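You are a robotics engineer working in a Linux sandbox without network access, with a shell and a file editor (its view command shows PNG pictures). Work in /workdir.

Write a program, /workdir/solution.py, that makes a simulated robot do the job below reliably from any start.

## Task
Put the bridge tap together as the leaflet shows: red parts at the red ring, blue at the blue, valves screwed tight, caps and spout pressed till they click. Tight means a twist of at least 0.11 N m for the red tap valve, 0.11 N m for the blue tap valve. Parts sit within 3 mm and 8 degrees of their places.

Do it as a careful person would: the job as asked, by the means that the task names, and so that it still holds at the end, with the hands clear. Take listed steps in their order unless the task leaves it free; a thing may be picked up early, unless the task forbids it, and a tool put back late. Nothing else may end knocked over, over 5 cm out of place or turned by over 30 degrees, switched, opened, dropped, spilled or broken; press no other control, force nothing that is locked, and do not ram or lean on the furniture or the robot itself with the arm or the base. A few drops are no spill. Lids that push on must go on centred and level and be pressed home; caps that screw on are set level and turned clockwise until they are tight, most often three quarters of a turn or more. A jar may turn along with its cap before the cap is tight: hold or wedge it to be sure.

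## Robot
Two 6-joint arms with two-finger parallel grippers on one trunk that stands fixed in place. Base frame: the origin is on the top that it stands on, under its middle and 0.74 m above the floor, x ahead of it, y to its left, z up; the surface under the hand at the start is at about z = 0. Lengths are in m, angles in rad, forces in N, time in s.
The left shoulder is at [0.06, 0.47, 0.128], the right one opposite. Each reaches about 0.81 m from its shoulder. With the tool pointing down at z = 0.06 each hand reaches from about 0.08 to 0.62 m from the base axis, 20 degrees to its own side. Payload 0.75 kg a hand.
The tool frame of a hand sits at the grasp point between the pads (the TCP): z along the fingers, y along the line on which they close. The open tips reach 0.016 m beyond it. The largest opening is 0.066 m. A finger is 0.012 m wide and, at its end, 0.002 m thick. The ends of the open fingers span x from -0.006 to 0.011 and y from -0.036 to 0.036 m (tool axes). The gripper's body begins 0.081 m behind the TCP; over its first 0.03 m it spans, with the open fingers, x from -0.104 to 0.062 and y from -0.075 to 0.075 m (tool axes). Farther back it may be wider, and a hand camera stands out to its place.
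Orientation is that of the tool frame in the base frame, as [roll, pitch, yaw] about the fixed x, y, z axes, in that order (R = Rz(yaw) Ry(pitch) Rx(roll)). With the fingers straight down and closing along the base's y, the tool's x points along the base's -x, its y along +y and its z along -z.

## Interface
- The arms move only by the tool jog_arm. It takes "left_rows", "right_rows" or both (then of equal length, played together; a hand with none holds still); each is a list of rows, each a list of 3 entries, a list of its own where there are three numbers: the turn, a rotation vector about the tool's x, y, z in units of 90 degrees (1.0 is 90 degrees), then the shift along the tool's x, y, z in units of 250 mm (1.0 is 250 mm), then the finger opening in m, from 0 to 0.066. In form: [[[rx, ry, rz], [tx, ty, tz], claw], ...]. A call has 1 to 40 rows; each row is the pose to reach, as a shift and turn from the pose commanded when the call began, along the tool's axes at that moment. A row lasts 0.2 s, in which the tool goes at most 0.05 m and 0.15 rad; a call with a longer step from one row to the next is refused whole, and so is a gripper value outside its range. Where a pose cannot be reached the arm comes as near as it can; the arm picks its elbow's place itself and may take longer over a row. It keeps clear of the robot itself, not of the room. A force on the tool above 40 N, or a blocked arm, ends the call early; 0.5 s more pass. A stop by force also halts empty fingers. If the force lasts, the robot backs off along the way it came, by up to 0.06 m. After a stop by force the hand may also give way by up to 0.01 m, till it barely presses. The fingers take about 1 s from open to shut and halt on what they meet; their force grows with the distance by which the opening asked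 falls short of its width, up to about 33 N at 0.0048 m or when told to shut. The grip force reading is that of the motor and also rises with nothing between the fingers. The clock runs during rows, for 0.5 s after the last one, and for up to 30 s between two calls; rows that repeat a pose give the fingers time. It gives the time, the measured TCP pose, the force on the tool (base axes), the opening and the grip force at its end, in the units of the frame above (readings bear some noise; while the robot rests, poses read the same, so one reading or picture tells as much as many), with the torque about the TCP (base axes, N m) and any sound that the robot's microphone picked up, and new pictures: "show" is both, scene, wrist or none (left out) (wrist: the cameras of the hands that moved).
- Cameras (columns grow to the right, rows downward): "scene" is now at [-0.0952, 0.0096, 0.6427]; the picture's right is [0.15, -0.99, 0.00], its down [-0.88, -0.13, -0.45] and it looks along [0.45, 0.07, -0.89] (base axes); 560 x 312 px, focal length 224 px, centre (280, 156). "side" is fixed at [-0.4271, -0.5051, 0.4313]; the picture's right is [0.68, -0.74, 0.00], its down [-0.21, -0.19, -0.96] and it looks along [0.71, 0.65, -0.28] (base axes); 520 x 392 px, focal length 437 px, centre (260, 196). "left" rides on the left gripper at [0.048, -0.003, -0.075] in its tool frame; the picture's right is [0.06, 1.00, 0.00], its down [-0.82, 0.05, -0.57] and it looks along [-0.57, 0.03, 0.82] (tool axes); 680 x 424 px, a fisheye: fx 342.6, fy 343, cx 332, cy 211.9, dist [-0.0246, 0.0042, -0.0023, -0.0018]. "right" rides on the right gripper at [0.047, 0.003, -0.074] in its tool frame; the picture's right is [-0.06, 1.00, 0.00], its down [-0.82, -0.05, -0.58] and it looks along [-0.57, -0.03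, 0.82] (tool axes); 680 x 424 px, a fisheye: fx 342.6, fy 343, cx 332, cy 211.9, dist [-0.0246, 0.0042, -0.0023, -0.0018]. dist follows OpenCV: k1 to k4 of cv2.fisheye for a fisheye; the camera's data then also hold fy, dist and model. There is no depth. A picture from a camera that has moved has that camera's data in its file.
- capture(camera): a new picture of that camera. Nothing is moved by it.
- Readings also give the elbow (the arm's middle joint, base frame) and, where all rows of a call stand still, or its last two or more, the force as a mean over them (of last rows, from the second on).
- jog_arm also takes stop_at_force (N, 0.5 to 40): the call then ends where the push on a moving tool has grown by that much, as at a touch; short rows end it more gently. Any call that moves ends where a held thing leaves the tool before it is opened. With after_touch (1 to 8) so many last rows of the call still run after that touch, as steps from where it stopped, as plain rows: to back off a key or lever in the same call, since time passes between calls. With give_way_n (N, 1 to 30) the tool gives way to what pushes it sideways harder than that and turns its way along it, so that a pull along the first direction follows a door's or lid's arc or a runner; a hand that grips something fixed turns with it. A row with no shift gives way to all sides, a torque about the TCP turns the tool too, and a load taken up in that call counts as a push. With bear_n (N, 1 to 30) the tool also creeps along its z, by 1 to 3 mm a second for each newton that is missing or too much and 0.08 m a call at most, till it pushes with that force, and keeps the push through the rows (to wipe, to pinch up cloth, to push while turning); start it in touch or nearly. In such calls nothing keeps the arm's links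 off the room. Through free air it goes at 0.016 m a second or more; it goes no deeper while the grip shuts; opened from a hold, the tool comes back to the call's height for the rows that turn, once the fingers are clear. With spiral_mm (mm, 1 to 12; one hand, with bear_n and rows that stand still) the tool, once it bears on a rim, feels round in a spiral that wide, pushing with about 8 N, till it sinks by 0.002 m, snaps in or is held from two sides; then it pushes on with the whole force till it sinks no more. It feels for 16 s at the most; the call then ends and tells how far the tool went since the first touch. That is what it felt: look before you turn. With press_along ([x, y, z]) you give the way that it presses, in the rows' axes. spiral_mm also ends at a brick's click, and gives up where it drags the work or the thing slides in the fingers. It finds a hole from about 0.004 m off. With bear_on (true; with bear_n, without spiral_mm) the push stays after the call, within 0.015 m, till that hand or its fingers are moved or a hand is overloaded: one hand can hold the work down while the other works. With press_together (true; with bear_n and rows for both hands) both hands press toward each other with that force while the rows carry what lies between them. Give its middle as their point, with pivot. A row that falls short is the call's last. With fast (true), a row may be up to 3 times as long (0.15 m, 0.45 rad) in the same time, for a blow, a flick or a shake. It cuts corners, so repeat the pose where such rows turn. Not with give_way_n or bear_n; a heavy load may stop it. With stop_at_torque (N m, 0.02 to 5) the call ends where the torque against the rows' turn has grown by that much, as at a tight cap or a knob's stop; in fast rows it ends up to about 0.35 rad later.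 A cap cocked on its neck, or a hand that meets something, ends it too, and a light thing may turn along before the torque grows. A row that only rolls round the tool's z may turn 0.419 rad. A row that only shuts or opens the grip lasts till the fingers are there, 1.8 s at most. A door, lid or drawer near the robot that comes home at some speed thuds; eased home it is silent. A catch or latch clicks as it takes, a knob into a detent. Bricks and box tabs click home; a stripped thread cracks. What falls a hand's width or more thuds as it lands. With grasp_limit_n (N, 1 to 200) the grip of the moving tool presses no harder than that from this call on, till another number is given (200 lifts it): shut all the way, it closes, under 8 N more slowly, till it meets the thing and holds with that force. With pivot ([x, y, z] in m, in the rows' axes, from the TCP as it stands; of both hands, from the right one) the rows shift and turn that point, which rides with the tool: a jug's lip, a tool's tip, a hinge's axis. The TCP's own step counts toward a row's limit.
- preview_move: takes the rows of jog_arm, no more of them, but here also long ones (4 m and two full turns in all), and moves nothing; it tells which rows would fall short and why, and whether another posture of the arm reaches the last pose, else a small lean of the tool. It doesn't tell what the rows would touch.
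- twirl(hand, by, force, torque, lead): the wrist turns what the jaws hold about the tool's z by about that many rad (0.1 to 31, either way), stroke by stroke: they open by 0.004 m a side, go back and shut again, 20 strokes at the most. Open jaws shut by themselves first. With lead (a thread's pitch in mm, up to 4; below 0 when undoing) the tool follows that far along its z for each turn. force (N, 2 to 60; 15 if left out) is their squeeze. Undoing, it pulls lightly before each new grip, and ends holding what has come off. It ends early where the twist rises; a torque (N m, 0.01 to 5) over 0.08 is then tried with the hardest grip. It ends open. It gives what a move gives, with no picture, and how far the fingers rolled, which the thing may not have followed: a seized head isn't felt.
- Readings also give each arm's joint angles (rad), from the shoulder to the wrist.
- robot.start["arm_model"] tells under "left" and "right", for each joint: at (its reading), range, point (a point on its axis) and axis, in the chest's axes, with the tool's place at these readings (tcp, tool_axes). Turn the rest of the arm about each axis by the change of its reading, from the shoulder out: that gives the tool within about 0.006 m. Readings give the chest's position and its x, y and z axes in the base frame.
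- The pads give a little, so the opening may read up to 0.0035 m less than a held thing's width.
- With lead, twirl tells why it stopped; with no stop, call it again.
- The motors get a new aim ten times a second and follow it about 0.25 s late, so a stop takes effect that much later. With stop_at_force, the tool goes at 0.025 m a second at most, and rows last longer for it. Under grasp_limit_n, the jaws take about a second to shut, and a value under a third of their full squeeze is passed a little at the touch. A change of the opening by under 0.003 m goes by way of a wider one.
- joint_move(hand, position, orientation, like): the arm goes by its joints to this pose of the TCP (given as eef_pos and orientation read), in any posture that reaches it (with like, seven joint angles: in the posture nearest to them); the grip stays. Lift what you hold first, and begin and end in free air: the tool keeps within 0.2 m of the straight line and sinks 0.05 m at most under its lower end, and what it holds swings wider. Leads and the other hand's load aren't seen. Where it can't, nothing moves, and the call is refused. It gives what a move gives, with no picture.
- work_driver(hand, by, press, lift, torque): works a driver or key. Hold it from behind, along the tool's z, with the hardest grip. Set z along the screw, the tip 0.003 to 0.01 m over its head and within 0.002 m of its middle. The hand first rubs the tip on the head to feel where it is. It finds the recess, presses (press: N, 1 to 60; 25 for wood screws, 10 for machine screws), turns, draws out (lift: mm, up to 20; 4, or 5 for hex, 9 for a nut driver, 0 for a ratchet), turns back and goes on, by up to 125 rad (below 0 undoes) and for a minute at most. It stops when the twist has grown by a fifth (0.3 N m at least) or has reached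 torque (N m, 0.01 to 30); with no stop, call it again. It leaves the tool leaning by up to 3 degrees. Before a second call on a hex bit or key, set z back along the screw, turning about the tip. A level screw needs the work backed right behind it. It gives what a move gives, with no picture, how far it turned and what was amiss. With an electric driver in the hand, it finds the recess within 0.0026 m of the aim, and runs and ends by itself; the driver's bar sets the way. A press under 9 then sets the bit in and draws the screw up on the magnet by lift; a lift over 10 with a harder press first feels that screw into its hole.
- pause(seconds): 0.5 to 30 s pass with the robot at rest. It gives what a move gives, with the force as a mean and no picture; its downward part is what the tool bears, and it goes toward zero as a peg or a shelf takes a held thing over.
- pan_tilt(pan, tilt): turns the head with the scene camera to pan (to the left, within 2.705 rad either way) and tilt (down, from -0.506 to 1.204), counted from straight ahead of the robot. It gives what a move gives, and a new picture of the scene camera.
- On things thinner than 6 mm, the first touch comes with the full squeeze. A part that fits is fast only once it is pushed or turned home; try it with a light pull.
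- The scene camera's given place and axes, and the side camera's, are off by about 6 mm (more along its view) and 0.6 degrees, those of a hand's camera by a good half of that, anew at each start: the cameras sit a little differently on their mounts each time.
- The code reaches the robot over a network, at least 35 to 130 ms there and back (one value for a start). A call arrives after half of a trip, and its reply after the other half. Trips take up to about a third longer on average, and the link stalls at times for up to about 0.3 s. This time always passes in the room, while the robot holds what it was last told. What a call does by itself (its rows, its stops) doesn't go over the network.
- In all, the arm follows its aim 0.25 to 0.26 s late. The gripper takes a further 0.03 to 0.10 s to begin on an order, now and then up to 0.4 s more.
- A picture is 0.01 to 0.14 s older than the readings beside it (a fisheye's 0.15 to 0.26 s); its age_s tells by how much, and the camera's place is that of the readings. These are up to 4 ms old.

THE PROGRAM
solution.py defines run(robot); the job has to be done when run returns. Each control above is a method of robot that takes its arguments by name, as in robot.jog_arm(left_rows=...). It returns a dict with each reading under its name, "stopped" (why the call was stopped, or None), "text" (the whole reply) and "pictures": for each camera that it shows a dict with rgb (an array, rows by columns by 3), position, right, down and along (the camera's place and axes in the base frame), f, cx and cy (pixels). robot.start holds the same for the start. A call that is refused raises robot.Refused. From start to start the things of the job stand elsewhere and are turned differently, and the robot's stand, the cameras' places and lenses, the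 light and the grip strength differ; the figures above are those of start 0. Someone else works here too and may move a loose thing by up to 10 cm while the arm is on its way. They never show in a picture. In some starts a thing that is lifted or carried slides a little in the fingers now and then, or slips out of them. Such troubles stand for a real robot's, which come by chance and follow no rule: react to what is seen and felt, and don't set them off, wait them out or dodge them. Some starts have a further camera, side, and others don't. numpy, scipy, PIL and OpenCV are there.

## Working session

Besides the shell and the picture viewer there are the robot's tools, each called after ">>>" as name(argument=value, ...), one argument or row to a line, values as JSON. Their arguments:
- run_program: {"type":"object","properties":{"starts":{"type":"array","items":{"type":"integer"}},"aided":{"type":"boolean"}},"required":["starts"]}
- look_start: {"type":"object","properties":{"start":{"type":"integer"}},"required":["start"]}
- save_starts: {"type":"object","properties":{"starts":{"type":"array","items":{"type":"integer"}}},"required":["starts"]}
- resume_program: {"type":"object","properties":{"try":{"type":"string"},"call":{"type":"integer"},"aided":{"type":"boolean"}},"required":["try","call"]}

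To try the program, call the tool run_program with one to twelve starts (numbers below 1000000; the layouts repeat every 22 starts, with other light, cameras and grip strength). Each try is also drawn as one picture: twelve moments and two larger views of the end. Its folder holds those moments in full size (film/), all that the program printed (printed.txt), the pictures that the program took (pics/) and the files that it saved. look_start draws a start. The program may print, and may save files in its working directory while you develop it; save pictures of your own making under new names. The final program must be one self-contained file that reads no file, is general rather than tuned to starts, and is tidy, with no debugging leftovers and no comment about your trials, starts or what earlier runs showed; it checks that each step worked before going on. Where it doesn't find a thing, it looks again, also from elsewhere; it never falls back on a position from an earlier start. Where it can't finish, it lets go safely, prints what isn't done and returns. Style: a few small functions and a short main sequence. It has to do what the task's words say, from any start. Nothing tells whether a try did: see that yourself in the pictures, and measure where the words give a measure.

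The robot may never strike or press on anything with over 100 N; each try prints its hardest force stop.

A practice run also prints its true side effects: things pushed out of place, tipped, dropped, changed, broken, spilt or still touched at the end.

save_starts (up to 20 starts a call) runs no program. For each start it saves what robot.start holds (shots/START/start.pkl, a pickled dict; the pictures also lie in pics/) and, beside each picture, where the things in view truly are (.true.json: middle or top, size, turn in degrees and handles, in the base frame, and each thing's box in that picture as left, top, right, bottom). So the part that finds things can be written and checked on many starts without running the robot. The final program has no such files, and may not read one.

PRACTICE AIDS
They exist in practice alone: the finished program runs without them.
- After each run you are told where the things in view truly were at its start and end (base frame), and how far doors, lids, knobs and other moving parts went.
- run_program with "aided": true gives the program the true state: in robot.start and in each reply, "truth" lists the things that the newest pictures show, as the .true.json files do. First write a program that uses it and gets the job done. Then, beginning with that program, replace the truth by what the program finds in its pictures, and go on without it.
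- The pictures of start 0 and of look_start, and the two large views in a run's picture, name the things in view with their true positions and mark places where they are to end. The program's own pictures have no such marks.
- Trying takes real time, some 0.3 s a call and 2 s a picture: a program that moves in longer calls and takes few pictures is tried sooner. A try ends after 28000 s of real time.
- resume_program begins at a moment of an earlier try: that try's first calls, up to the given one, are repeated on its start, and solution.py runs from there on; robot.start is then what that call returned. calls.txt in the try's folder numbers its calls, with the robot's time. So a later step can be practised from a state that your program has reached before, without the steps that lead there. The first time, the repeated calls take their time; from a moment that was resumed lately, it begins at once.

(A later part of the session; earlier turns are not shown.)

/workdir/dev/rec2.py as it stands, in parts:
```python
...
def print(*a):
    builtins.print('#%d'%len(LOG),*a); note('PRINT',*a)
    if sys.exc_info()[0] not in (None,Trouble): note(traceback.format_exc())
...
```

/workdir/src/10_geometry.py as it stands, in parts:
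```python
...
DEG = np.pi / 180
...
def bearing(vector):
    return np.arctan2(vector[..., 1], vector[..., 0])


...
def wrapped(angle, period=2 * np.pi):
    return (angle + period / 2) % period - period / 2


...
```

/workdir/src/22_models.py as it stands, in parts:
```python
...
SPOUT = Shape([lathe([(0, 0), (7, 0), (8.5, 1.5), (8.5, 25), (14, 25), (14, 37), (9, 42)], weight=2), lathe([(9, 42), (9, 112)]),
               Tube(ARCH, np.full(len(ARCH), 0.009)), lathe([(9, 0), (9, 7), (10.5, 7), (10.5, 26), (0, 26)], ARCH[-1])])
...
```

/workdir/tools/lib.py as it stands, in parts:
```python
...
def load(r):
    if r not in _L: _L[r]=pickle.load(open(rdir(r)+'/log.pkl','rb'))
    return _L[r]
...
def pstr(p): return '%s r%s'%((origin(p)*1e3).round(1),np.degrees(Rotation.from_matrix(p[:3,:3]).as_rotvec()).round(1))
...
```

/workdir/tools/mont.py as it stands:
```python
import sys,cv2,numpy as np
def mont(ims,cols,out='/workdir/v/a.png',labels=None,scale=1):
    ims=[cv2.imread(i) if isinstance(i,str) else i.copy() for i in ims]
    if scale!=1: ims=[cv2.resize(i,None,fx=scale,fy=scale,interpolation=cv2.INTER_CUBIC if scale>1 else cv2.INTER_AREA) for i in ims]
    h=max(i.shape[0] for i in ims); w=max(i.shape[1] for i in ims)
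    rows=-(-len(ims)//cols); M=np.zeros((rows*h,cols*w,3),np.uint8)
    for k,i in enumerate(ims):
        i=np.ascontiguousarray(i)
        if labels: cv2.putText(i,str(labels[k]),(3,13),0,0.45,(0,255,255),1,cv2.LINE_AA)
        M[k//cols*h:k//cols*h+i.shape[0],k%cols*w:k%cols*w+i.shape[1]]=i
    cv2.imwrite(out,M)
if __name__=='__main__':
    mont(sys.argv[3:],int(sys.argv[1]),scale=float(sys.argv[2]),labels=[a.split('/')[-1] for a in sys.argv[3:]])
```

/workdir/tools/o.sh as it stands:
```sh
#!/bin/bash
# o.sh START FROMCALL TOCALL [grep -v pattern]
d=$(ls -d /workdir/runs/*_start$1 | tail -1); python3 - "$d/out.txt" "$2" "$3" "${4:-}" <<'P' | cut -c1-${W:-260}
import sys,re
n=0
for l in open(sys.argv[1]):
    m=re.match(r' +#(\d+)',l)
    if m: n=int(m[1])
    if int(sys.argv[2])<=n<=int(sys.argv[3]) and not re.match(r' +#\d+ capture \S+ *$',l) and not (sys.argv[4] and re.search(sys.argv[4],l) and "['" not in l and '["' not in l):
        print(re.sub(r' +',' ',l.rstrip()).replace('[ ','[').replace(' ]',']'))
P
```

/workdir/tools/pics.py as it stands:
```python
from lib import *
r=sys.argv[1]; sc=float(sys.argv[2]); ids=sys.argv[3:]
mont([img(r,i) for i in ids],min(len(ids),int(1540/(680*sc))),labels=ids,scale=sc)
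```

```bash
cd /workdir/tools; W=210 ./o.sh 100 379 460 'views_of_tap' | head -120
```

```text
 fit measure CAP R20 R21 q0.59 [-75. 0.7 133.3] lean 0.5@109 yaw -1.3 chg [0. 0.7 1.1] [-0.5 -0.2 -0.6] TRUE d[0.1 1.3 0.9] yaw -160.0 tilt 0 z 0.132
 fit measure CAP R20 R21 q0.60 [-74.8 0.9 133.] lean 1.7@127 yaw -1.1 chg [0.2 0.9 0.8] [-1.3 -1. -0.3] TRUE d[0. 1.6 0.6] yaw -160.0 tilt 0 z 0.132
== install middle spout @379
 PLAN cost 4.4 right False cpu 9
== take_hold right spout [400.8 -287.5 12.9] lean 0.1@94 yaw -98.0 grasp z166 az-81 tilt31
 #380 t877 r 15 [346.4 -254.6 223.6] lag [-0.4 2.9 1.5] F [8. 8.6 0.4] Tz 0.09 w34.0
 fit take_hold SPOUT R22 q0.46 [403.8 -287.7 13.] lean 0.6@161 yaw -98.1 chg [2.1 0.1 -0.4] [-0.1 -0.6 -0.1] TRUE d[6.2 -4.9 -1.6] yaw -97.0 tilt 0 z 0.014
 #382 t879 r 5 [350.8 -267.8 202.] lag [-2.3 1.2 1.8] F [7.3 9.3 1.5] Tz -0.13 w34.0
 #383 t881 r 6 [358.1 -280.2 180.] lag [-0.4 0.6 1.1] F [5.4 7.2 1.7] Tz -0.15 w34.0
 #384 t882 r 1 [358.6 -280.5 180.] lag [0.1 0.3 1.1] F [4.2 5.7 2.1] Tz -0.13 w17.3
 #385 t885 r 11 [359.4 -279.6 227.8] lag [0.8 3.2 -1.2] F [0.6 1.8 -7.6] Tz 0.13 w17.3
== thread_on
== sight_spout
 #386 t896 r 40 [281.5 34.8 296.7] lag [-7.7 -11.6 9.7] F [-5.4 -10.5 -6.4] Tz -0.03 w17.3
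 #387 t897 r 3 [285.5 43.5 283.3] lag [-3.8 -2.6 -3.5] F [-4.9 -11.3 -6.1] Tz 0.0 w17.3
== watch
 #388 t900 l 13 [198.3 180. 205.7] lag [-0.3 2.7 0.4] F [0.9 -4. 3.6] Tz 0.09 w65.9
 #390 t905 l 16 [336.5 175.9 206.] lag [0.5 -1.4 0.7] F [-7.3 2.7 -2.7] Tz 0.12 w65.9
 fit watch SPOUT L52 L53 q0.39 [-7.5 9. 115.1] lean 3.7@-50 yaw -1.1 chg [-1.1 -0.6 3.5] [0.7 2.4 3.3] TRUE d[-5.8 -2.9 0.2] yaw 35.0 tilt 4 z 0.108
 fit watch SPOUT L52 L53 q0.40 [-7.7 9.2 115.] lean 4.0@-52 yaw -2.1 chg [-1.7 -1.3 3.3] [0.6 2.2 4.4] TRUE d[-6.5 -3.6 -0.1] yaw 35.0 tilt 4 z 0.108
 fit watch SPOUT L52 L53 q0.40 [-7.6 9. 115.] lean 3.8@-50 yaw -4.2 chg [-0.6 -2.4 2.5] [-0.4 15.3 6.] TRUE d[-8.2 -4.2 0.2] yaw 35.0 tilt 4 z 0.108
 fit watch SPOUT L52 L53 q0.42 [-7.3 9.7 114.9] lean 4.2@-63 yaw 4.1 chg [-3.8 1.1 5.1] [0.6 -8.7 -1.] TRUE d[-1.8 -1.2 -1.1] yaw 35.0 tilt 4 z 0.108
 fit watch SPOUT L52 L53 q0.28 [-3.6 -26.2 96.5] lean 13.7@101 yaw -8.9 chg [14.5 -18.2 9.9] [-2.8 12.3 1.3] TRUE d[-11.7 -15.6 -6.2] yaw 35.0 tilt 4 z 0.108
 fit watch SPOUT L52 L53 q0.42 [-7.3 9.8 114.9] lean 4.2@-64 yaw 4.1 chg [-3.8 1.1 5.1] [0.5 -23. -1.1] TRUE d[-1.8 -1.2 -1.1] yaw 35.0 tilt 4 z 0.108
 #392 t909 r 4 [285.8 45.3 284.2] lag [-2.1 0.9 -4.6] F [-4.4 -13. -9.5] Tz -0.03 w17.3
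 #393 t910 r 5 [285. 43.4 273.] lag [-3.6 -3. -4.3] F [7.9 19.6 5.7] Tz -0.04 w17.3
== watch
 #394 t915 l 16 [199.6 179. 205.4] lag [1. 1.5 0.] F [2.4 -6.8 4.5] Tz 0.14 w65.9
 #396 t919 l 16 [337.4 176.9 206.8] lag [1.4 -0.6 1.5] F [-4. 2.3 1.6] Tz -0.04 w65.9
 fit watch SPOUT L54 L55 q0.42 [-6. -0.8 103.7] lean 0.6@9 yaw -0.8 chg [-0.1 -1.9 -2.9] [-0.4 -0.3 1.2] TRUE d[-6. -3. -0.3] yaw 36.0 tilt 0 z 0.104
 fit watch SPOUT L54 L55 q0.43 [-5.9 -0. 103.3] lean 0.9@-110 yaw 6.2 chg [-2.9 -0.4 -1.1] [-0.8 3.7 -4.7] TRUE d[-1.1 -0.8 -1.5] yaw 36.0 tilt 0 z 0.104
 fit watch SPOUT L54 L55 q0.35 [-4.8 -20.2 97.2] lean 5.6@89 yaw 5.4 chg [-4.3 -0.2 1.2] [2.5 12.3 -6.5] TRUE d[4.6 -9.1 -2.1] yaw 36.0 tilt 0 z 0.104
 fit watch SPOUT L54 L55 q0.43 [-5.9 0.1 103.4] lean 1.0@-111 yaw 6.3 chg [-3. -0.5 -1.1] [-1.4 -10.5 -4.6] TRUE d[-1.1 -0.7 -1.5] yaw 36.0 tilt 0 z 0.104
 fit watch SPOUT L54 L55 q0.31 [-1.3 -34.9 89.4] lean 16.4@99 yaw -6.4 chg [16.3 -11.5 5.] [-0.1 11. -1.6] TRUE d[-7.7 -12.3 -3.8] yaw 36.0 tilt 0 z 0.104
 fit watch SPOUT L54 L55 q0.41 [-5.3 -0.3 103.] lean 2.5@-152 yaw 10.5 chg [-3.3 -2.3 -1.6] [-4.3 -23. -8.1] TRUE d[0.4 -0.1 -1.8] yaw 36.0 tilt 0 z 0.104
 #398 t924 r 4 [287.6 48. 272.3] lag [-2.6 1.3 -2.] F [-6.9 -14.6 -8.5] Tz -0.04 w17.3
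 #399 t925 r 4 [287.9 46.6 269.4] lag [-2.5 -1.4 -1.1] F [3.5 7.4 -1.2] Tz 0.01 w17.3
 #400 t926 r 5 [290.3 46.2 267.1] lag [-0.6 -2. -0.4] F [6.8 17.2 6.3] Tz 0.01 w17.3
 #401 t928 r 4 [290.2 46.6 262.9] lag [-0.8 -1.6 -1.6] F [7.5 18.9 6.7] Tz -0.01 w17.3
 #402 t929 r 5 [290.1 46.5 261.6] lag [-0.8 -0.8 0.2] F [2.4 7. -1.6] Tz -0.03 w17.3
 #403 t931 r 4 [290.2 46.5 257.8] lag [-0.9 -1. -0.6] F [7.8 18.8 5.6] Tz 0.0 w17.3
 #404 t932 r 5 [290.5 46.6 253.] lag [-0.6 -1.4 -2.5] F [6.7 18.1 4.] Tz -0.01 w17.3
 #405 t934 r 5 [290.1 46.6 251.1] lag [-1.1 -1.3 -1.4] F [8.1 18.2 4.9] Tz 0.0 w17.3
 #406 t936 r 5 [289.9 45.9 246.6] lag [-1.2 -1.8 -1.8] F [8.3 18.9 4.1] Tz -0.01 w17.3
== watch
 #407 t940 l 16 [200.2 178.9 205.] lag [1.4 1.2 -0.4] F [2.7 -6.9 3.9] Tz 0.11 w65.9
 #409 t944 l 16 [335.3 177.1 204.8] lag [-1. -0.6 -0.6] F [-9.7 3.6 -3.1] Tz -0.01 w65.9
 fit watch SPOUT L56 L57 q0.38 [-1.4 1.6 77.4] lean 1.6@-75 yaw 4.2 chg [-2.8 1.3 1.8] [-0.3 3.2 -2.9] TRUE d[-3.1 -1.6 -1.2] yaw 37.0 tilt 0 z 0.077
 fit watch SPOUT L56 L57 q0.33 [-1.5 2. 65.6] lean 1.7@-74 yaw 4.2 chg [-4. -4.3 12.2] [-0.3 3.3 -2.8] TRUE d[-3.2 -1.3 -13.1] yaw 37.0 tilt 0 z 0.077
 fit watch SPOUT L56 L57 q0.38 [2. -28.4 67.4] lean 12.9@95 yaw 4.3 chg [9.8 1.5 7.7] [4.3 5.1 -9.] TRUE d[1.1 -6.9 -0.] yaw 37.0 tilt 0 z 0.077
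 fit watch SPOUT L56 L57 q0.33 [-1.6 8.4 67.3] lean 5.1@-83 yaw 5.0 chg [-7.6 -5. 13.] [-1.5 -7.8 -1.8] TRUE d[-3.2 0.3 -14.8] yaw 37.0 tilt 0 z 0.077
 fit watch SPOUT L56 L57 q0.35 [2.6 -24.2 54.] lean 7.7@98 yaw 4.3 chg [-3.3 -7.2 17.7] [3.2 23.9 -6.7] TRUE d[4. -10.6 -16.8] yaw 37.0 tilt 0 z 0.077
 fit watch SPOUT L56 L57 q0.30 [-27.4 28.3 100.3] lean 20.5@-56 yaw 8.7 chg [-19.7 3.6 1.] [5.4 -8.1 2.8] TRUE d[-13.4 -0.2 0.9] yaw 37.0 tilt 0 z 0.077
 #411 t952 l 21 [317. 466.5 300.8] lag [-1.4 -1. -1.2] F [-0.2 0.7 -4.8] Tz -0.05 w65.9
 #412 t954 r 5 [289.3 45.1 245.9] lag [-1.3 -2. 1.6] F [5.8 13. 3.3] Tz 0.0 w17.3
 #413 t955 r 5 [289.4 45.5 242.] lag [-1.5 -1.9 1.6] F [3.4 6.7 0.1] Tz -0.03 w17.3
 #414 t957 r 5 [289.8 45.5 240.6] lag [-0.9 -1.2 4.4] F [4. 9.4 2.2] Tz 0.03 w17.3
 #415 t958 r 5 [291.4 45.8 239.6] lag [1.7 0.7 7.7] F [7. 13.3 6.8] Tz 0.01 w17.3
 #416 t960 r 5 [292.4 45.2 238.9] lag [4.1 1.2 11.] F [5.6 12.4 8.6] Tz 0.01 w17.3 ['heard: snap']
 #417 t961 r 1 [289.5 46.1 237.2] lag [0.2 -0.4 8.8] F [3. 7.3 3.5] Tz -0.02 w33.5
 #418 t963 r 8 [275.1 24.5 281.2] lag [-1. 0.3 1.2] F [0.9 1.7 -5.2] Tz -0.01 w33.5
== measure
 #419 t968 r 19 [229.5 -29.3 204.1] lag [-2. -1.4 -1.2] F [4.2 9.9 1.7] Tz 0.03 w65.9
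 #421 t972 r 12 [180.3 56.8 230.8] lag [-2.2 1.3 -0.5] F [-0.5 -15. -7.8] Tz 0.13 w65.9
 fit measure SPOUT R23 R24 q0.48 [0.2 -0.5 68.2] lean 0.3@74 yaw 5.7 chg [0.2 -0.5 -1.] [-0.3 0.1 1.7] TRUE d[-1.3 -0.7 -0.6] yaw 38.0 tilt 0 z 0.069
 fit measure SPOUT R23 R24 q0.48 [1.3 -0.5 67.4] lean 0.7@150 yaw 11.3 chg [1.3 -0.6 -1.8] [-0.5 -0.6 7.3] TRUE d[2.8 2.7 -1.3] yaw 38.0 tilt 0 z 0.069
== adjust
== take_hold left spout [267. 82.4 68.2] lean 0.3@104 yaw 35.2 grasp z167 az-90 tilt26
 #423 t983 r 19 [317.3 -466.2 303.3] lag [1.6 1.2 0.3] F [7.4 0.1 3.8] Tz -0.03 w65.9
 #424 t987 l 14 [280. 66. 279.6] lag [0.9 0.2 -0.2] F [-5.1 9.7 -5.1] Tz 0.05 w34.0
 fit take_hold SPOUT L58 q0.53 [268.2 81.3 66.3] lean 0.3@95 yaw 36.7 chg [2.4 -0.3 -1.9] [-0. 0.1 1.5] TRUE d[12.1 -4.9 -2.6] yaw 38.0 tilt 0 z 0.069
 #426 t989 l 5 [286.8 56.5 255.1] lag [-0.8 0.3 -0.4] F [0.3 -0.3 5.7] Tz 0.06 w34.0
 #427 t991 l 6 [293.6 47.1 231.7] lag [-0.6 -0.1 -1.4] F [0.1 -2.4 5.5] Tz 0.02 w34.0
 #428 t992 l 1 [293.8 47. 231.5] lag [-0.4 -0.2 -1.6] F [0.1 -0.8 7.5] Tz 0.05 w14.3
 #429 t993 l 5 [293.9 47.2 231.4] lag [-3.4 -0.6 -1.3] F [3.6 -6.9 8.4] Tz 0.68 w14.6
 #430 t995 l 5 [293.8 47.1 231.4] lag [-2.7 -1.6 2.4] F [1.4 -5.3 11.] Tz 0.68 w14.6
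 #431 t996 l 5 [293.9 47. 231.3] lag [-1.5 -3.8 5.8] F [2.2 -4.1 14.1] Tz 0.58 w14.6
 #432 t998 l 5 [293.8 47. 231.3] lag [-1. -4.9 9.5] F [-2.7 4. 15.6] Tz 0.63 w14.6
 #433 t1000 l 5 [293.8 46.5 231.3] lag [-0.5 -6. 13.2] F [-1.2 2. 18.7] Tz 0.61 w14.6
 #434 t1001 l 5 [294.2 45.9 231.1] lag [1.2 -8.5 16.5] F [-1.3 2.1 23.3] Tz 0.57 w14.6
 #435 t1002 l 1 [293.8 45.1 212.2] lag [3.2 0.3 -0.9] F [0.5 -0.7 3.] Tz 0.05 w30.5
 #436 t1005 l 8 [283.1 64.3 255.5] lag [0.8 0.2 -1.5] F [0.9 -1. -6.8] Tz 0.02 w30.5
== measure
 #437 t1007 l 6 [212.6 154.4 230.3] lag [-1.4 -0.7 -1.] F [4.3 -7.9 4.6] Tz 0.02 w65.6
 #439 t1012 l 14 [319. 154. 231.3] lag [-0.2 -1.1 0.] F [-4.2 1.9 -2.] Tz 0.0 w65.6
 fit measure SPOUT L59 L60 q0.45 [-0.7 0.3 68.8] lean 0.7@-52 yaw 7.5 chg [-0.7 0.3 -0.4] [0.5 0.4 7.5] TRUE d[0. -0.2 -0.8] yaw 38.0 tilt 0 z 0.069
 fit measure SPOUT L59 L60 q0.47 [-0.5 0.5 69.] lean 0.7@-79 yaw 9.1 chg [-0.5 0.5 -0.2] [0.7 0.1 9.1] TRUE d[1. 0.5 -0.8] yaw 38.0 tilt 0 z 0.069
== adjust
== take_hold left spout [266. 82.7 68.8] lean 0.7@-22 yaw 37.0 grasp z167 az-90 tilt26
 #441 t1022 l 14 [280.2 64.7 278.5] lag [-1. 0.1 -1.5] F [-4.7 9.8 -5.6] Tz 0.0 w33.5
 fit take_hold SPOUT L61 q0.55 [267.1 81.6 67.2] lean 0.7@-26 yaw 36.7 chg [0.9 -1.3 -1.6] [0. -0. -0.3] TRUE d[11.9 -5.5 -2.5] yaw 38.0 tilt 0 z 0.069
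 #443 t1024 l 5 [286.7 54.5 254.9] lag [-1.8 -0. -1.] F [0.6 -1.2 5.1] Tz 0.05 w33.5
 #444 t1025 l 6 [293.5 46.3 232.9] lag [-1.4 0.4 -0.4] F [-0.2 -0.6 4.9] Tz 0.01 w33.5
 #445 t1027 l 1 [294.3 46.7 232.5] lag [-0.6 0.8 -0.8] F [-0.1 -1.8 7.2] Tz 0.09 w14.6
 #446 t1028 l 6 [294.6 46.5 232.6] lag [-3.6 0.1 -0.2] F [-1.3 2. 2.1] Tz 0.74 w14.9
 #447 t1030 l 5 [294.5 46.2 232.6] lag [-3.3 -0.6 3.6] F [-0.9 -1.9 11.2] Tz 0.8 w15.1
 #448 t1032 l 5 [294.5 46.2 232.5] lag [-2.3 -2.2 7.1] F [-3.6 7.3 9.2] Tz 0.64 w15.1
 #449 t1033 l 5 [294.6 46.2 232.4] lag [-1.6 -2.8 10.8] F [-0.8 4.1 16.3] Tz 0.7 w15.1
 #450 t1035 l 5 [294.9 45.5 230.8] lag [-0.2 -4.2 12.8] F [-1.9 3.3 18.5] Tz 0.6 w14.9
 #451 t1036 l 5 [295.3 44.9 229.1] lag [1. -5.9 14.8] F [-1.3 2.9 17.9] Tz 0.61 w14.9
 #452 t1038 l 5 [296.1 43.5 225.6] lag [2.5 -8.5 15.5] F [0.9 -1.6 18.2] Tz 0.69 w14.3
 #453 t1039 l 1 [293.4 43.5 209.3] lag [3.3 0.8 0.5] F [1.4 -0.5 3.9] Tz 0.03 w30.0
 #454 t1041 l 8 [283.6 63.4 253.5] lag [0.7 1. -0.9] F [0.6 -0.3 -6.4] Tz 0.03 w30.0
== measure
 #455 t1044 l 6 [214.6 157.1 229.2] lag [0.5 1.9 -2.] F [4. -8.6 4.6] Tz 0.02 w65.9
 #457 t1048 l 14 [318.6 154.1 230.] lag [-0.7 -1. -1.2] F [-7.9 5.2 -4.3] Tz 0.15 w65.9
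 fit measure SPOUT L62 L63 q0.47 [-0.6 0.3 68.9] lean 0.8@-55 yaw 8.3 chg [-0.6 0.3 -0.3] [0.7 0.4 8.3] TRUE d[0.7 -0.9 -0.9] yaw 37.0 tilt 0 z 0.069
 fit measure SPOUT L62 L63 q0.47 [-0.9 0.4 68.9] lean 0.9@-52 yaw 8.4 chg [-0.9 0.4 -0.3] [0.7 0.5 8.3] TRUE d[0.7 -0.9 -0.9] yaw 37.0 tilt 0 z 0.069
== adjust
== take_hold left spout [266. 82.7 68.9] lean 0.8@-25 yaw 37.8 grasp z167 az-90 tilt26
 #459 t1059 l 15 [279.9 63.5 284.] lag [-2. -1. 3.9] F [-0.5 1.2 4.1] Tz 0.06 w34.0
 fit take_hold SPOUT L64 q0.53 [267. 82.1 67.] lean 0.9@-25 yaw 36.6 chg [0.2 -1.3 -1.9] [0. 0.1 -1.2] TRUE d[12.1 -5.1 -2.8] yaw 37.0 tilt 0 z 0.069
```

```bash
cd /workdir/tools; cat > h2.py <<'E'
from lib import *
for d in sorted(glob.glob('/workdir/runs/02[4-9]_*')+glob.glob('/workdir/runs/03*')):
    if not os.path.exists(d+'/log.pkl'): continue
    L=pickle.load(open(d+'/log.pkl','rb')); log=L['log']
    def tr(call,name):
        for _,_,o in log[call::-1]:
            for t in o.get('truth') or []:
                if name in t['name'] and 'stand' not in t['name']: return t
    out=[];last=None
    for f in L['fits']:
        if f['label'] in('watch SPOUT','measure SPOUT'):
            c=L['views'][f['ids'][-1]][0]['call']; s,b=tr(c,'spout'),tr(c,'body')
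            y=bearing(f['pose'][:,0])/DEG
            if f['ids']!=last: out.append('| %s T%.0f: %.1f'%(f['label'][0],wrapped(s['yaw']-b['yaw'],360),y)); n=0
            elif n==0: out.append('%.1f'%y); n=1
            last=f['ids']
    if out: print(d[14:],*out)
E
export OMP_NUM_THREADS=1; python3 h2.py | cut -c1-260
```

```text
024_start64 | w T85: -0.2 -3.2 | w T83: -0.5 5.6 | w T83: 2.6 -9.2 | w T80: 0.1 -6.0 | w T75: -1.3 5.2 | w T74: -5.5 -7.9 | w T77: 0.6 3.8 | w T72: -0.7 7.7 | w T75: 0.3 -5.2 | w T74: -2.7 -3.8 | w T73: -4.7 -4.4 | w T79: -4.5 -9.3 | w T85: -2.6 -7.5 | w T88: 
025_start64 | w T1: -0.2 -0.6 | w T1: 1.6 -7.9 | w T2: 1.3 1.2 | w T0: 0.6 0.5 | w T0: -1.0 -1.2 | w T1: -0.6 0.3 | w T2: 0.6 0.3 | w T1: -0.5 -0.6 | w T1: 0.4 0.5 | w T1: -0.5 -0.5 | w T1: 1.7 -10.3 | m T2: 0.7 0.7
026_start44 | w T46: 45.3 44.6 | w T46: 44.6 44.1 | w T46: 45.4 40.2 | w T46: 45.0 40.3 | w T47: 45.1 43.0 | w T47: 44.9 44.6 | m T45: 45.2 56.7 | m T0: -0.2 -0.2
027_start75 | w T89: 88.9 100.8 | w T90: 90.0 81.5 | w T89: 89.8 99.9 | w T89: 89.2 81.5 | m T89: 90.6 90.5 | m T-1: -0.5 -0.5
027_start81 | w T1: 0.4 0.4 | w T0: -0.1 2.3 | w T0: 2.1 2.7 | m T0: -2.0 -2.0
028_start80 | w T2: 0.8 0.4 | w T49: 58.3 56.9 | w T50: 58.3 58.0 | w T52: 57.4 56.9 | m T51: 52.5 48.0 | w T0: 1.2 1.3 | w T-1: 0.7 0.7 | w T-1: -0.6 -0.7 | m T-2: -1.1 -1.5
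028_start82 | w T-1: 3.4 7.7
028_start83 | w T7: 1.1 7.1 | w T0: 0.3 0.2 | w T0: 0.0 -0.9 | m T0: 0.2 0.3
028_start85 | w T-1: -1.3 -2.1 | w T0: -0.0 -1.7 | w T0: -0.8 0.5 | m T0: -0.4 -0.4
029_start104 | w T0: -0.1 6.6 | w T0: -0.0 3.2 | w T0: -0.1 7.0 | w T0: -0.2 -0.1 | w T0: -0.1 -0.1 | m T0: -0.4 0.1
029_start90 | w T1: 1.4 1.4 | w T0: -0.4 -0.4 | w T0: -0.0 1.0 | w T0: 0.1 0.1 | w T0: -0.2 -8.9 | m T0: -0.2 -0.2
029_start92 | w T-2: 1.6 4.7 | w T-4: -2.6 -2.6 | w T-2: -0.5 -0.6 | w T-2: -0.8 7.2 | m T-2: -1.4 -1.5
029_start93 | w T0: 0.9 -1.8 | w T0: -0.2 -0.2 | w T1: 1.2 -3.2 | m T1: 1.8 1.8
029_start95 | w T2: 2.7 3.0 | w T-1: -0.7 -0.8 | w T0: -0.9 -1.0 | m T0: -1.0 -0.9
030_start100 | w T6: -1.1 -2.1 | w T7: -0.8 6.2 | w T8: 4.2 4.2 | m T9: 5.7 11.3 | m T9: 7.5 9.1 | m T8: 8.3 8.4 | m T8: 8.5 8.5 | m T8: 6.3 8.7 | m T8: 6.5 8.8
030_start101 | w T0: -1.2 -1.3 | w T1: 1.5 1.6 | w T-1: -0.0 0.3 | m T-1: -0.2 -0.2
030_start116 | w T0: -0.1 5.6 | w T1: -0.4 -0.5 | w T1: 0.4 -1.7 | m T2: 2.4 3.1
030_start96 | w T-1: 0.9 -1.2 | w T-2: -1.5 -4.2 | w T-1: 0.1 1.5 | m T0: -0.1 -0.1
030_start99 | w T0: -0.5 -0.5 | w T1: 0.4 0.4 | w T0: -0.7 -0.7 | w T0: -0.0 -0.0 | m T0: -0.8 -0.9
```

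```bash
cd /workdir/tools; export OMP_NUM_THREADS=1; cat s2.py; python3 pics.py 030_start100 0.7 L54 L55 R23 R24 L59 L60
```

```text
from lib import *
r=sys.argv[1]; L=load(r); out=[]
for i in sys.argv[2:]:
    f=[f for f in L['fits'] if i in f['ids'] and f['label'].startswith('watch')][0]; g=[f for f in L['fits'] if i in f['ids'] and f['label'].endswith('tap')][-1]
    v=getview(r,i); v.pose=f['cams'][f['ids'].index(i)]; c=v.pixels(origin(raised(SOCKET,.012))[None])[0]
    k=3; lo=c-(62,85); im=cv2.warpAffine(img(r,i),np.array([[k,0,-lo[0]*k],[0,k,-lo[1]*k]]),(375,510),flags=cv2.INTER_CUBIC)
    for P,col in ((f['pix'][f['ids'].index(i)],(0,255,0)),(g['pix'][0],(255,255,0))):
        for u in (P-lo)*k: cv2.circle(im,tuple(np.round(u).astype(int)),1,col,-1)
    out.append(im)
mont(out,4,labels=sys.argv[2:],scale=1)
```

View /workdir/v/a.png

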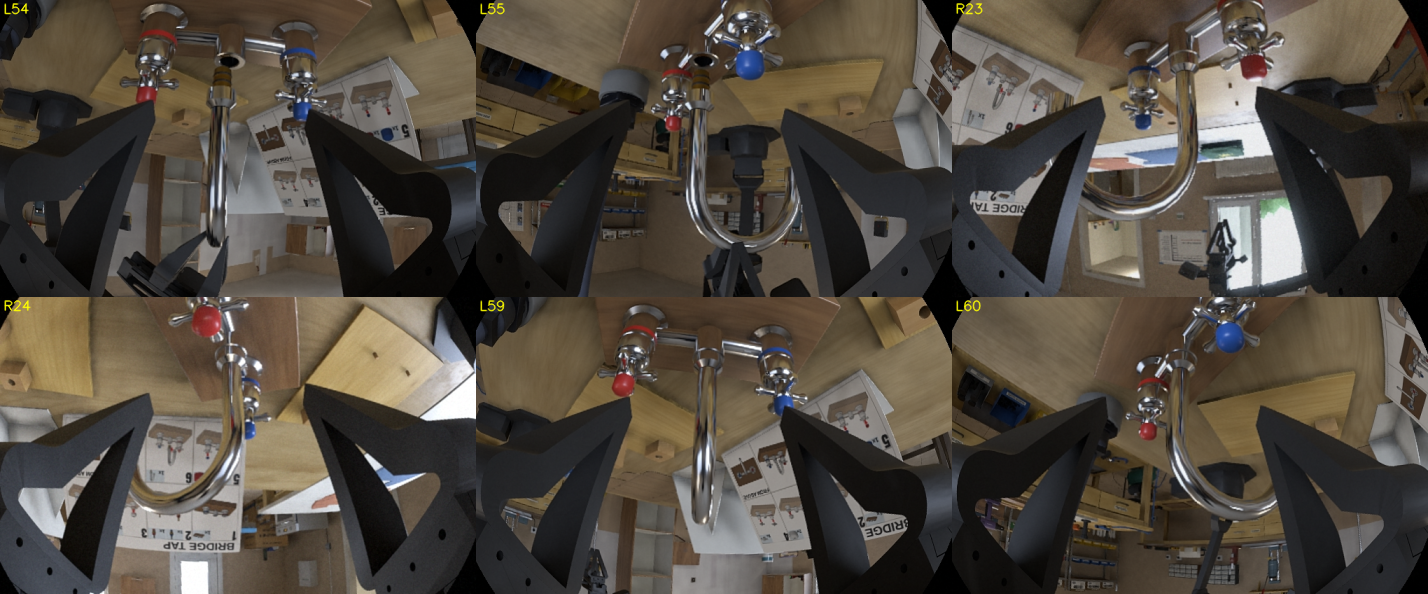

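```bash
cd /workdir/tools; export OMP_NUM_THREADS=1; cat s1.py; python3 s1.py 6 030_start100 | cut -c1-220; for d in /workdir/runs/029_* /workdir/runs/030_*; do echo -n "$d "; grep -A8 'take_hold .* spout' $d/out.txt | head -9 | grep -E 'take_hold (l|r)| [lr] 1 ' | sed -E 's/.*take_hold (left|right).*(grasp.*)/\1 \2/; s/.*( w[0-9.]+).*/\1/' | tr '\n' ' '; echo; done
```

```text
from lib import *
for r in sys.argv[2:]:
    L=load(r); L=L['log'] if isinstance(L,dict) else L; n=0; print('==',r); last={}
    for i,(name,k,o) in enumerate(L):
        last={**last,**o}
        for t in o.get('truth') or []:
            if 'spout' in t['name'] and (t['foot_top_z'][0]>0.02 or n):
                o=last; h=min(('left','right'),key=lambda h:length(np.array(o[h+'_eef_pos'])-t['centre']))
                if n<int(sys.argv[1]) and o.get('pictures'): print(i,'t%.0f'%o['time_s'],t['centre'],'yaw',t['yaw'],'tilt',t['tilt'],t['foot_top_z'],'w%.1f'%(o[h+'_grip_width']*1e3),o[h+'_gripper_force'],'rel',((np.array(t['centre'])-o[h+'_eef_pos'])*1e3).round()); n+=1
== 030_start100
389 t900 [0.28, 0.045, 0.199] yaw 35.0 tilt 4 [0.107, 0.291] w17.3 28.0 rel [  3.   2. -83.]
391 t905 [0.281, 0.045, 0.2] yaw 35.0 tilt 4 [0.108, 0.292] w17.3 27.8 rel [  3.   2. -82.]
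395 t915 [0.283, 0.04, 0.191] yaw 36.0 tilt 0 [0.103, 0.279] w17.3 27.8 rel [  7.  -1. -82.]
397 t919 [0.283, 0.04, 0.192] yaw 36.0 tilt 0 [0.104, 0.28] w17.3 28.0 rel [  7.  -1. -82.]
408 t940 [0.288, 0.043, 0.164] yaw 37.0 tilt 0 [0.076, 0.253] w17.3 27.9 rel [  7.  -0. -83.]
410 t944 [0.288, 0.043, 0.165] yaw 37.0 tilt 0 [0.077, 0.254] w17.3 28.0 rel [  7.   0. -83.]
/workdir/runs/029_start104 right grasp z167 az-90 tilt34  w17.3 
/workdir/runs/029_start90 right grasp z170 az90 tilt44  w17.3 
/workdir/runs/029_start92 right grasp z166 az-116 tilt59  w15.1 
/workdir/runs/029_start93 right grasp z166 az-94 tilt20  w16.3 
/workdir/runs/029_start94 
/workdir/runs/029_start95 right grasp z166 az-81 tilt34  w14.8 
/workdir/runs/030_start100 right grasp z166 az-81 tilt31  w17.3 
/workdir/runs/030_start101 right grasp z167 az-94 tilt27  w17.2 
/workdir/runs/030_start116 right grasp z167 az-94 tilt27  w17.2 
/workdir/runs/030_start96 right grasp z167 az-90 tilt26  w14.5 
/workdir/runs/030_start98 
/workdir/runs/030_start99 right grasp z166 az-106 tilt46  w17.3 
```

```bash
cd /workdir/tools; export OMP_NUM_THREADS=1; cat > h3.py <<'E'
from lib import *
L=load('030_start100'); last=None
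print(np.degrees(L['keep']['state'][:6]),np.degrees(L['keep']['state'][9:15]),L['keep']['state'][18:])
for f in L['fits']:
    if f['label']=='watch SPOUT' and f['ids']!=last:
        last=f['ids']; print(last,pstr(f['guess']),pstr(f['pose']),pstr(f['pivot']))
for i in (384,385,386,387,392,393,401,406): print(i,L['log'][i][2]['right_joint angles'])
for t in L['log'][389][2]['truth']: print(t['name'],t['centre'],t['yaw'])
E
python3 h3.py
```

```text
[ 0.29 -0.42  0.66 -1.9  -3.74  3.62] [ 0.25  0.48 -0.37 -3.5  -0.2   3.57] [0.15 0.11 6.03]
['L52', 'L53'] [ -4.6  -0.4 115.7] r[-0.5  0.5  0.5] [ -7.5   9.  115.1] r[ 2.8  2.4 -1.2] [ -3.5 -43.1 283.4] r[103.5 129.1  41.9]
['L54', 'L55'] [ -4.7  -0.8 101.9] r[-0.5  0.8  0.4] [ -6.   -0.8 103.7] r[-0.1  0.6 -0.8] [ -4.2 -43.1 273. ] r[ 99.1 129.6  39.3]
['L56', 'L57'] [-1.9 -1.  77.4] r[-0.   0.7  0.2] [-1.4  1.6 77.4] r[1.5 0.4 4.2] [  1.  -43.4 246.6] r[ 98.2 130.7  39.5]
384 [0.826, 0.087, 0.0, 1.723, -0.435, 1.559, -2.374]
385 [0.824, 0.063, 0.0, 1.59, -0.435, 1.693, -2.449]
386 [1.162, 0.349, 0.0, 0.951, 0.023, 1.325, 1.937]
387 [1.161, 0.377, 0.0, 0.951, 0.024, 1.295, 1.937]
392 [1.182, 0.382, 0.0, 0.944, -0.03, 1.297, 1.923]
393 [1.182, 0.374, 0.0, 0.993, -0.03, 1.269, 1.916]
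401 [1.169, 0.386, 0.0, 1.007, -0.016, 1.243, 1.892]
406 [1.169, 0.37, 0.0, 1.084, -0.014, 1.178, 1.892]
bridge tap body [0.256, 0.087, 0.047] 29.0
valve shroud [0.322, 0.123, 0.099] 150.0
cross head [0.19, 0.05, 0.122] -150.0
valve shroud [0.191, 0.05, 0.099] -7.0
cross head [0.321, 0.123, 0.122] 29.0
red tap valve [0.19, 0.05, 0.099] -15.0
red index cap [0.19, 0.05, 0.14] -160.0
blue tap valve [0.321, 0.124, 0.099] 23.0
blue index cap [0.321, 0.124, 0.14] 41.0
swan neck spout [0.28, 0.045, 0.199] 35.0
bridge tap parts board [0.325, 0.375, 0.021] -90.0
bridge tap leaflet [0.62, -0.001, 0.133] -82.0
bridge tap parts board [0.308, -0.23, 0.05] -97.0
```

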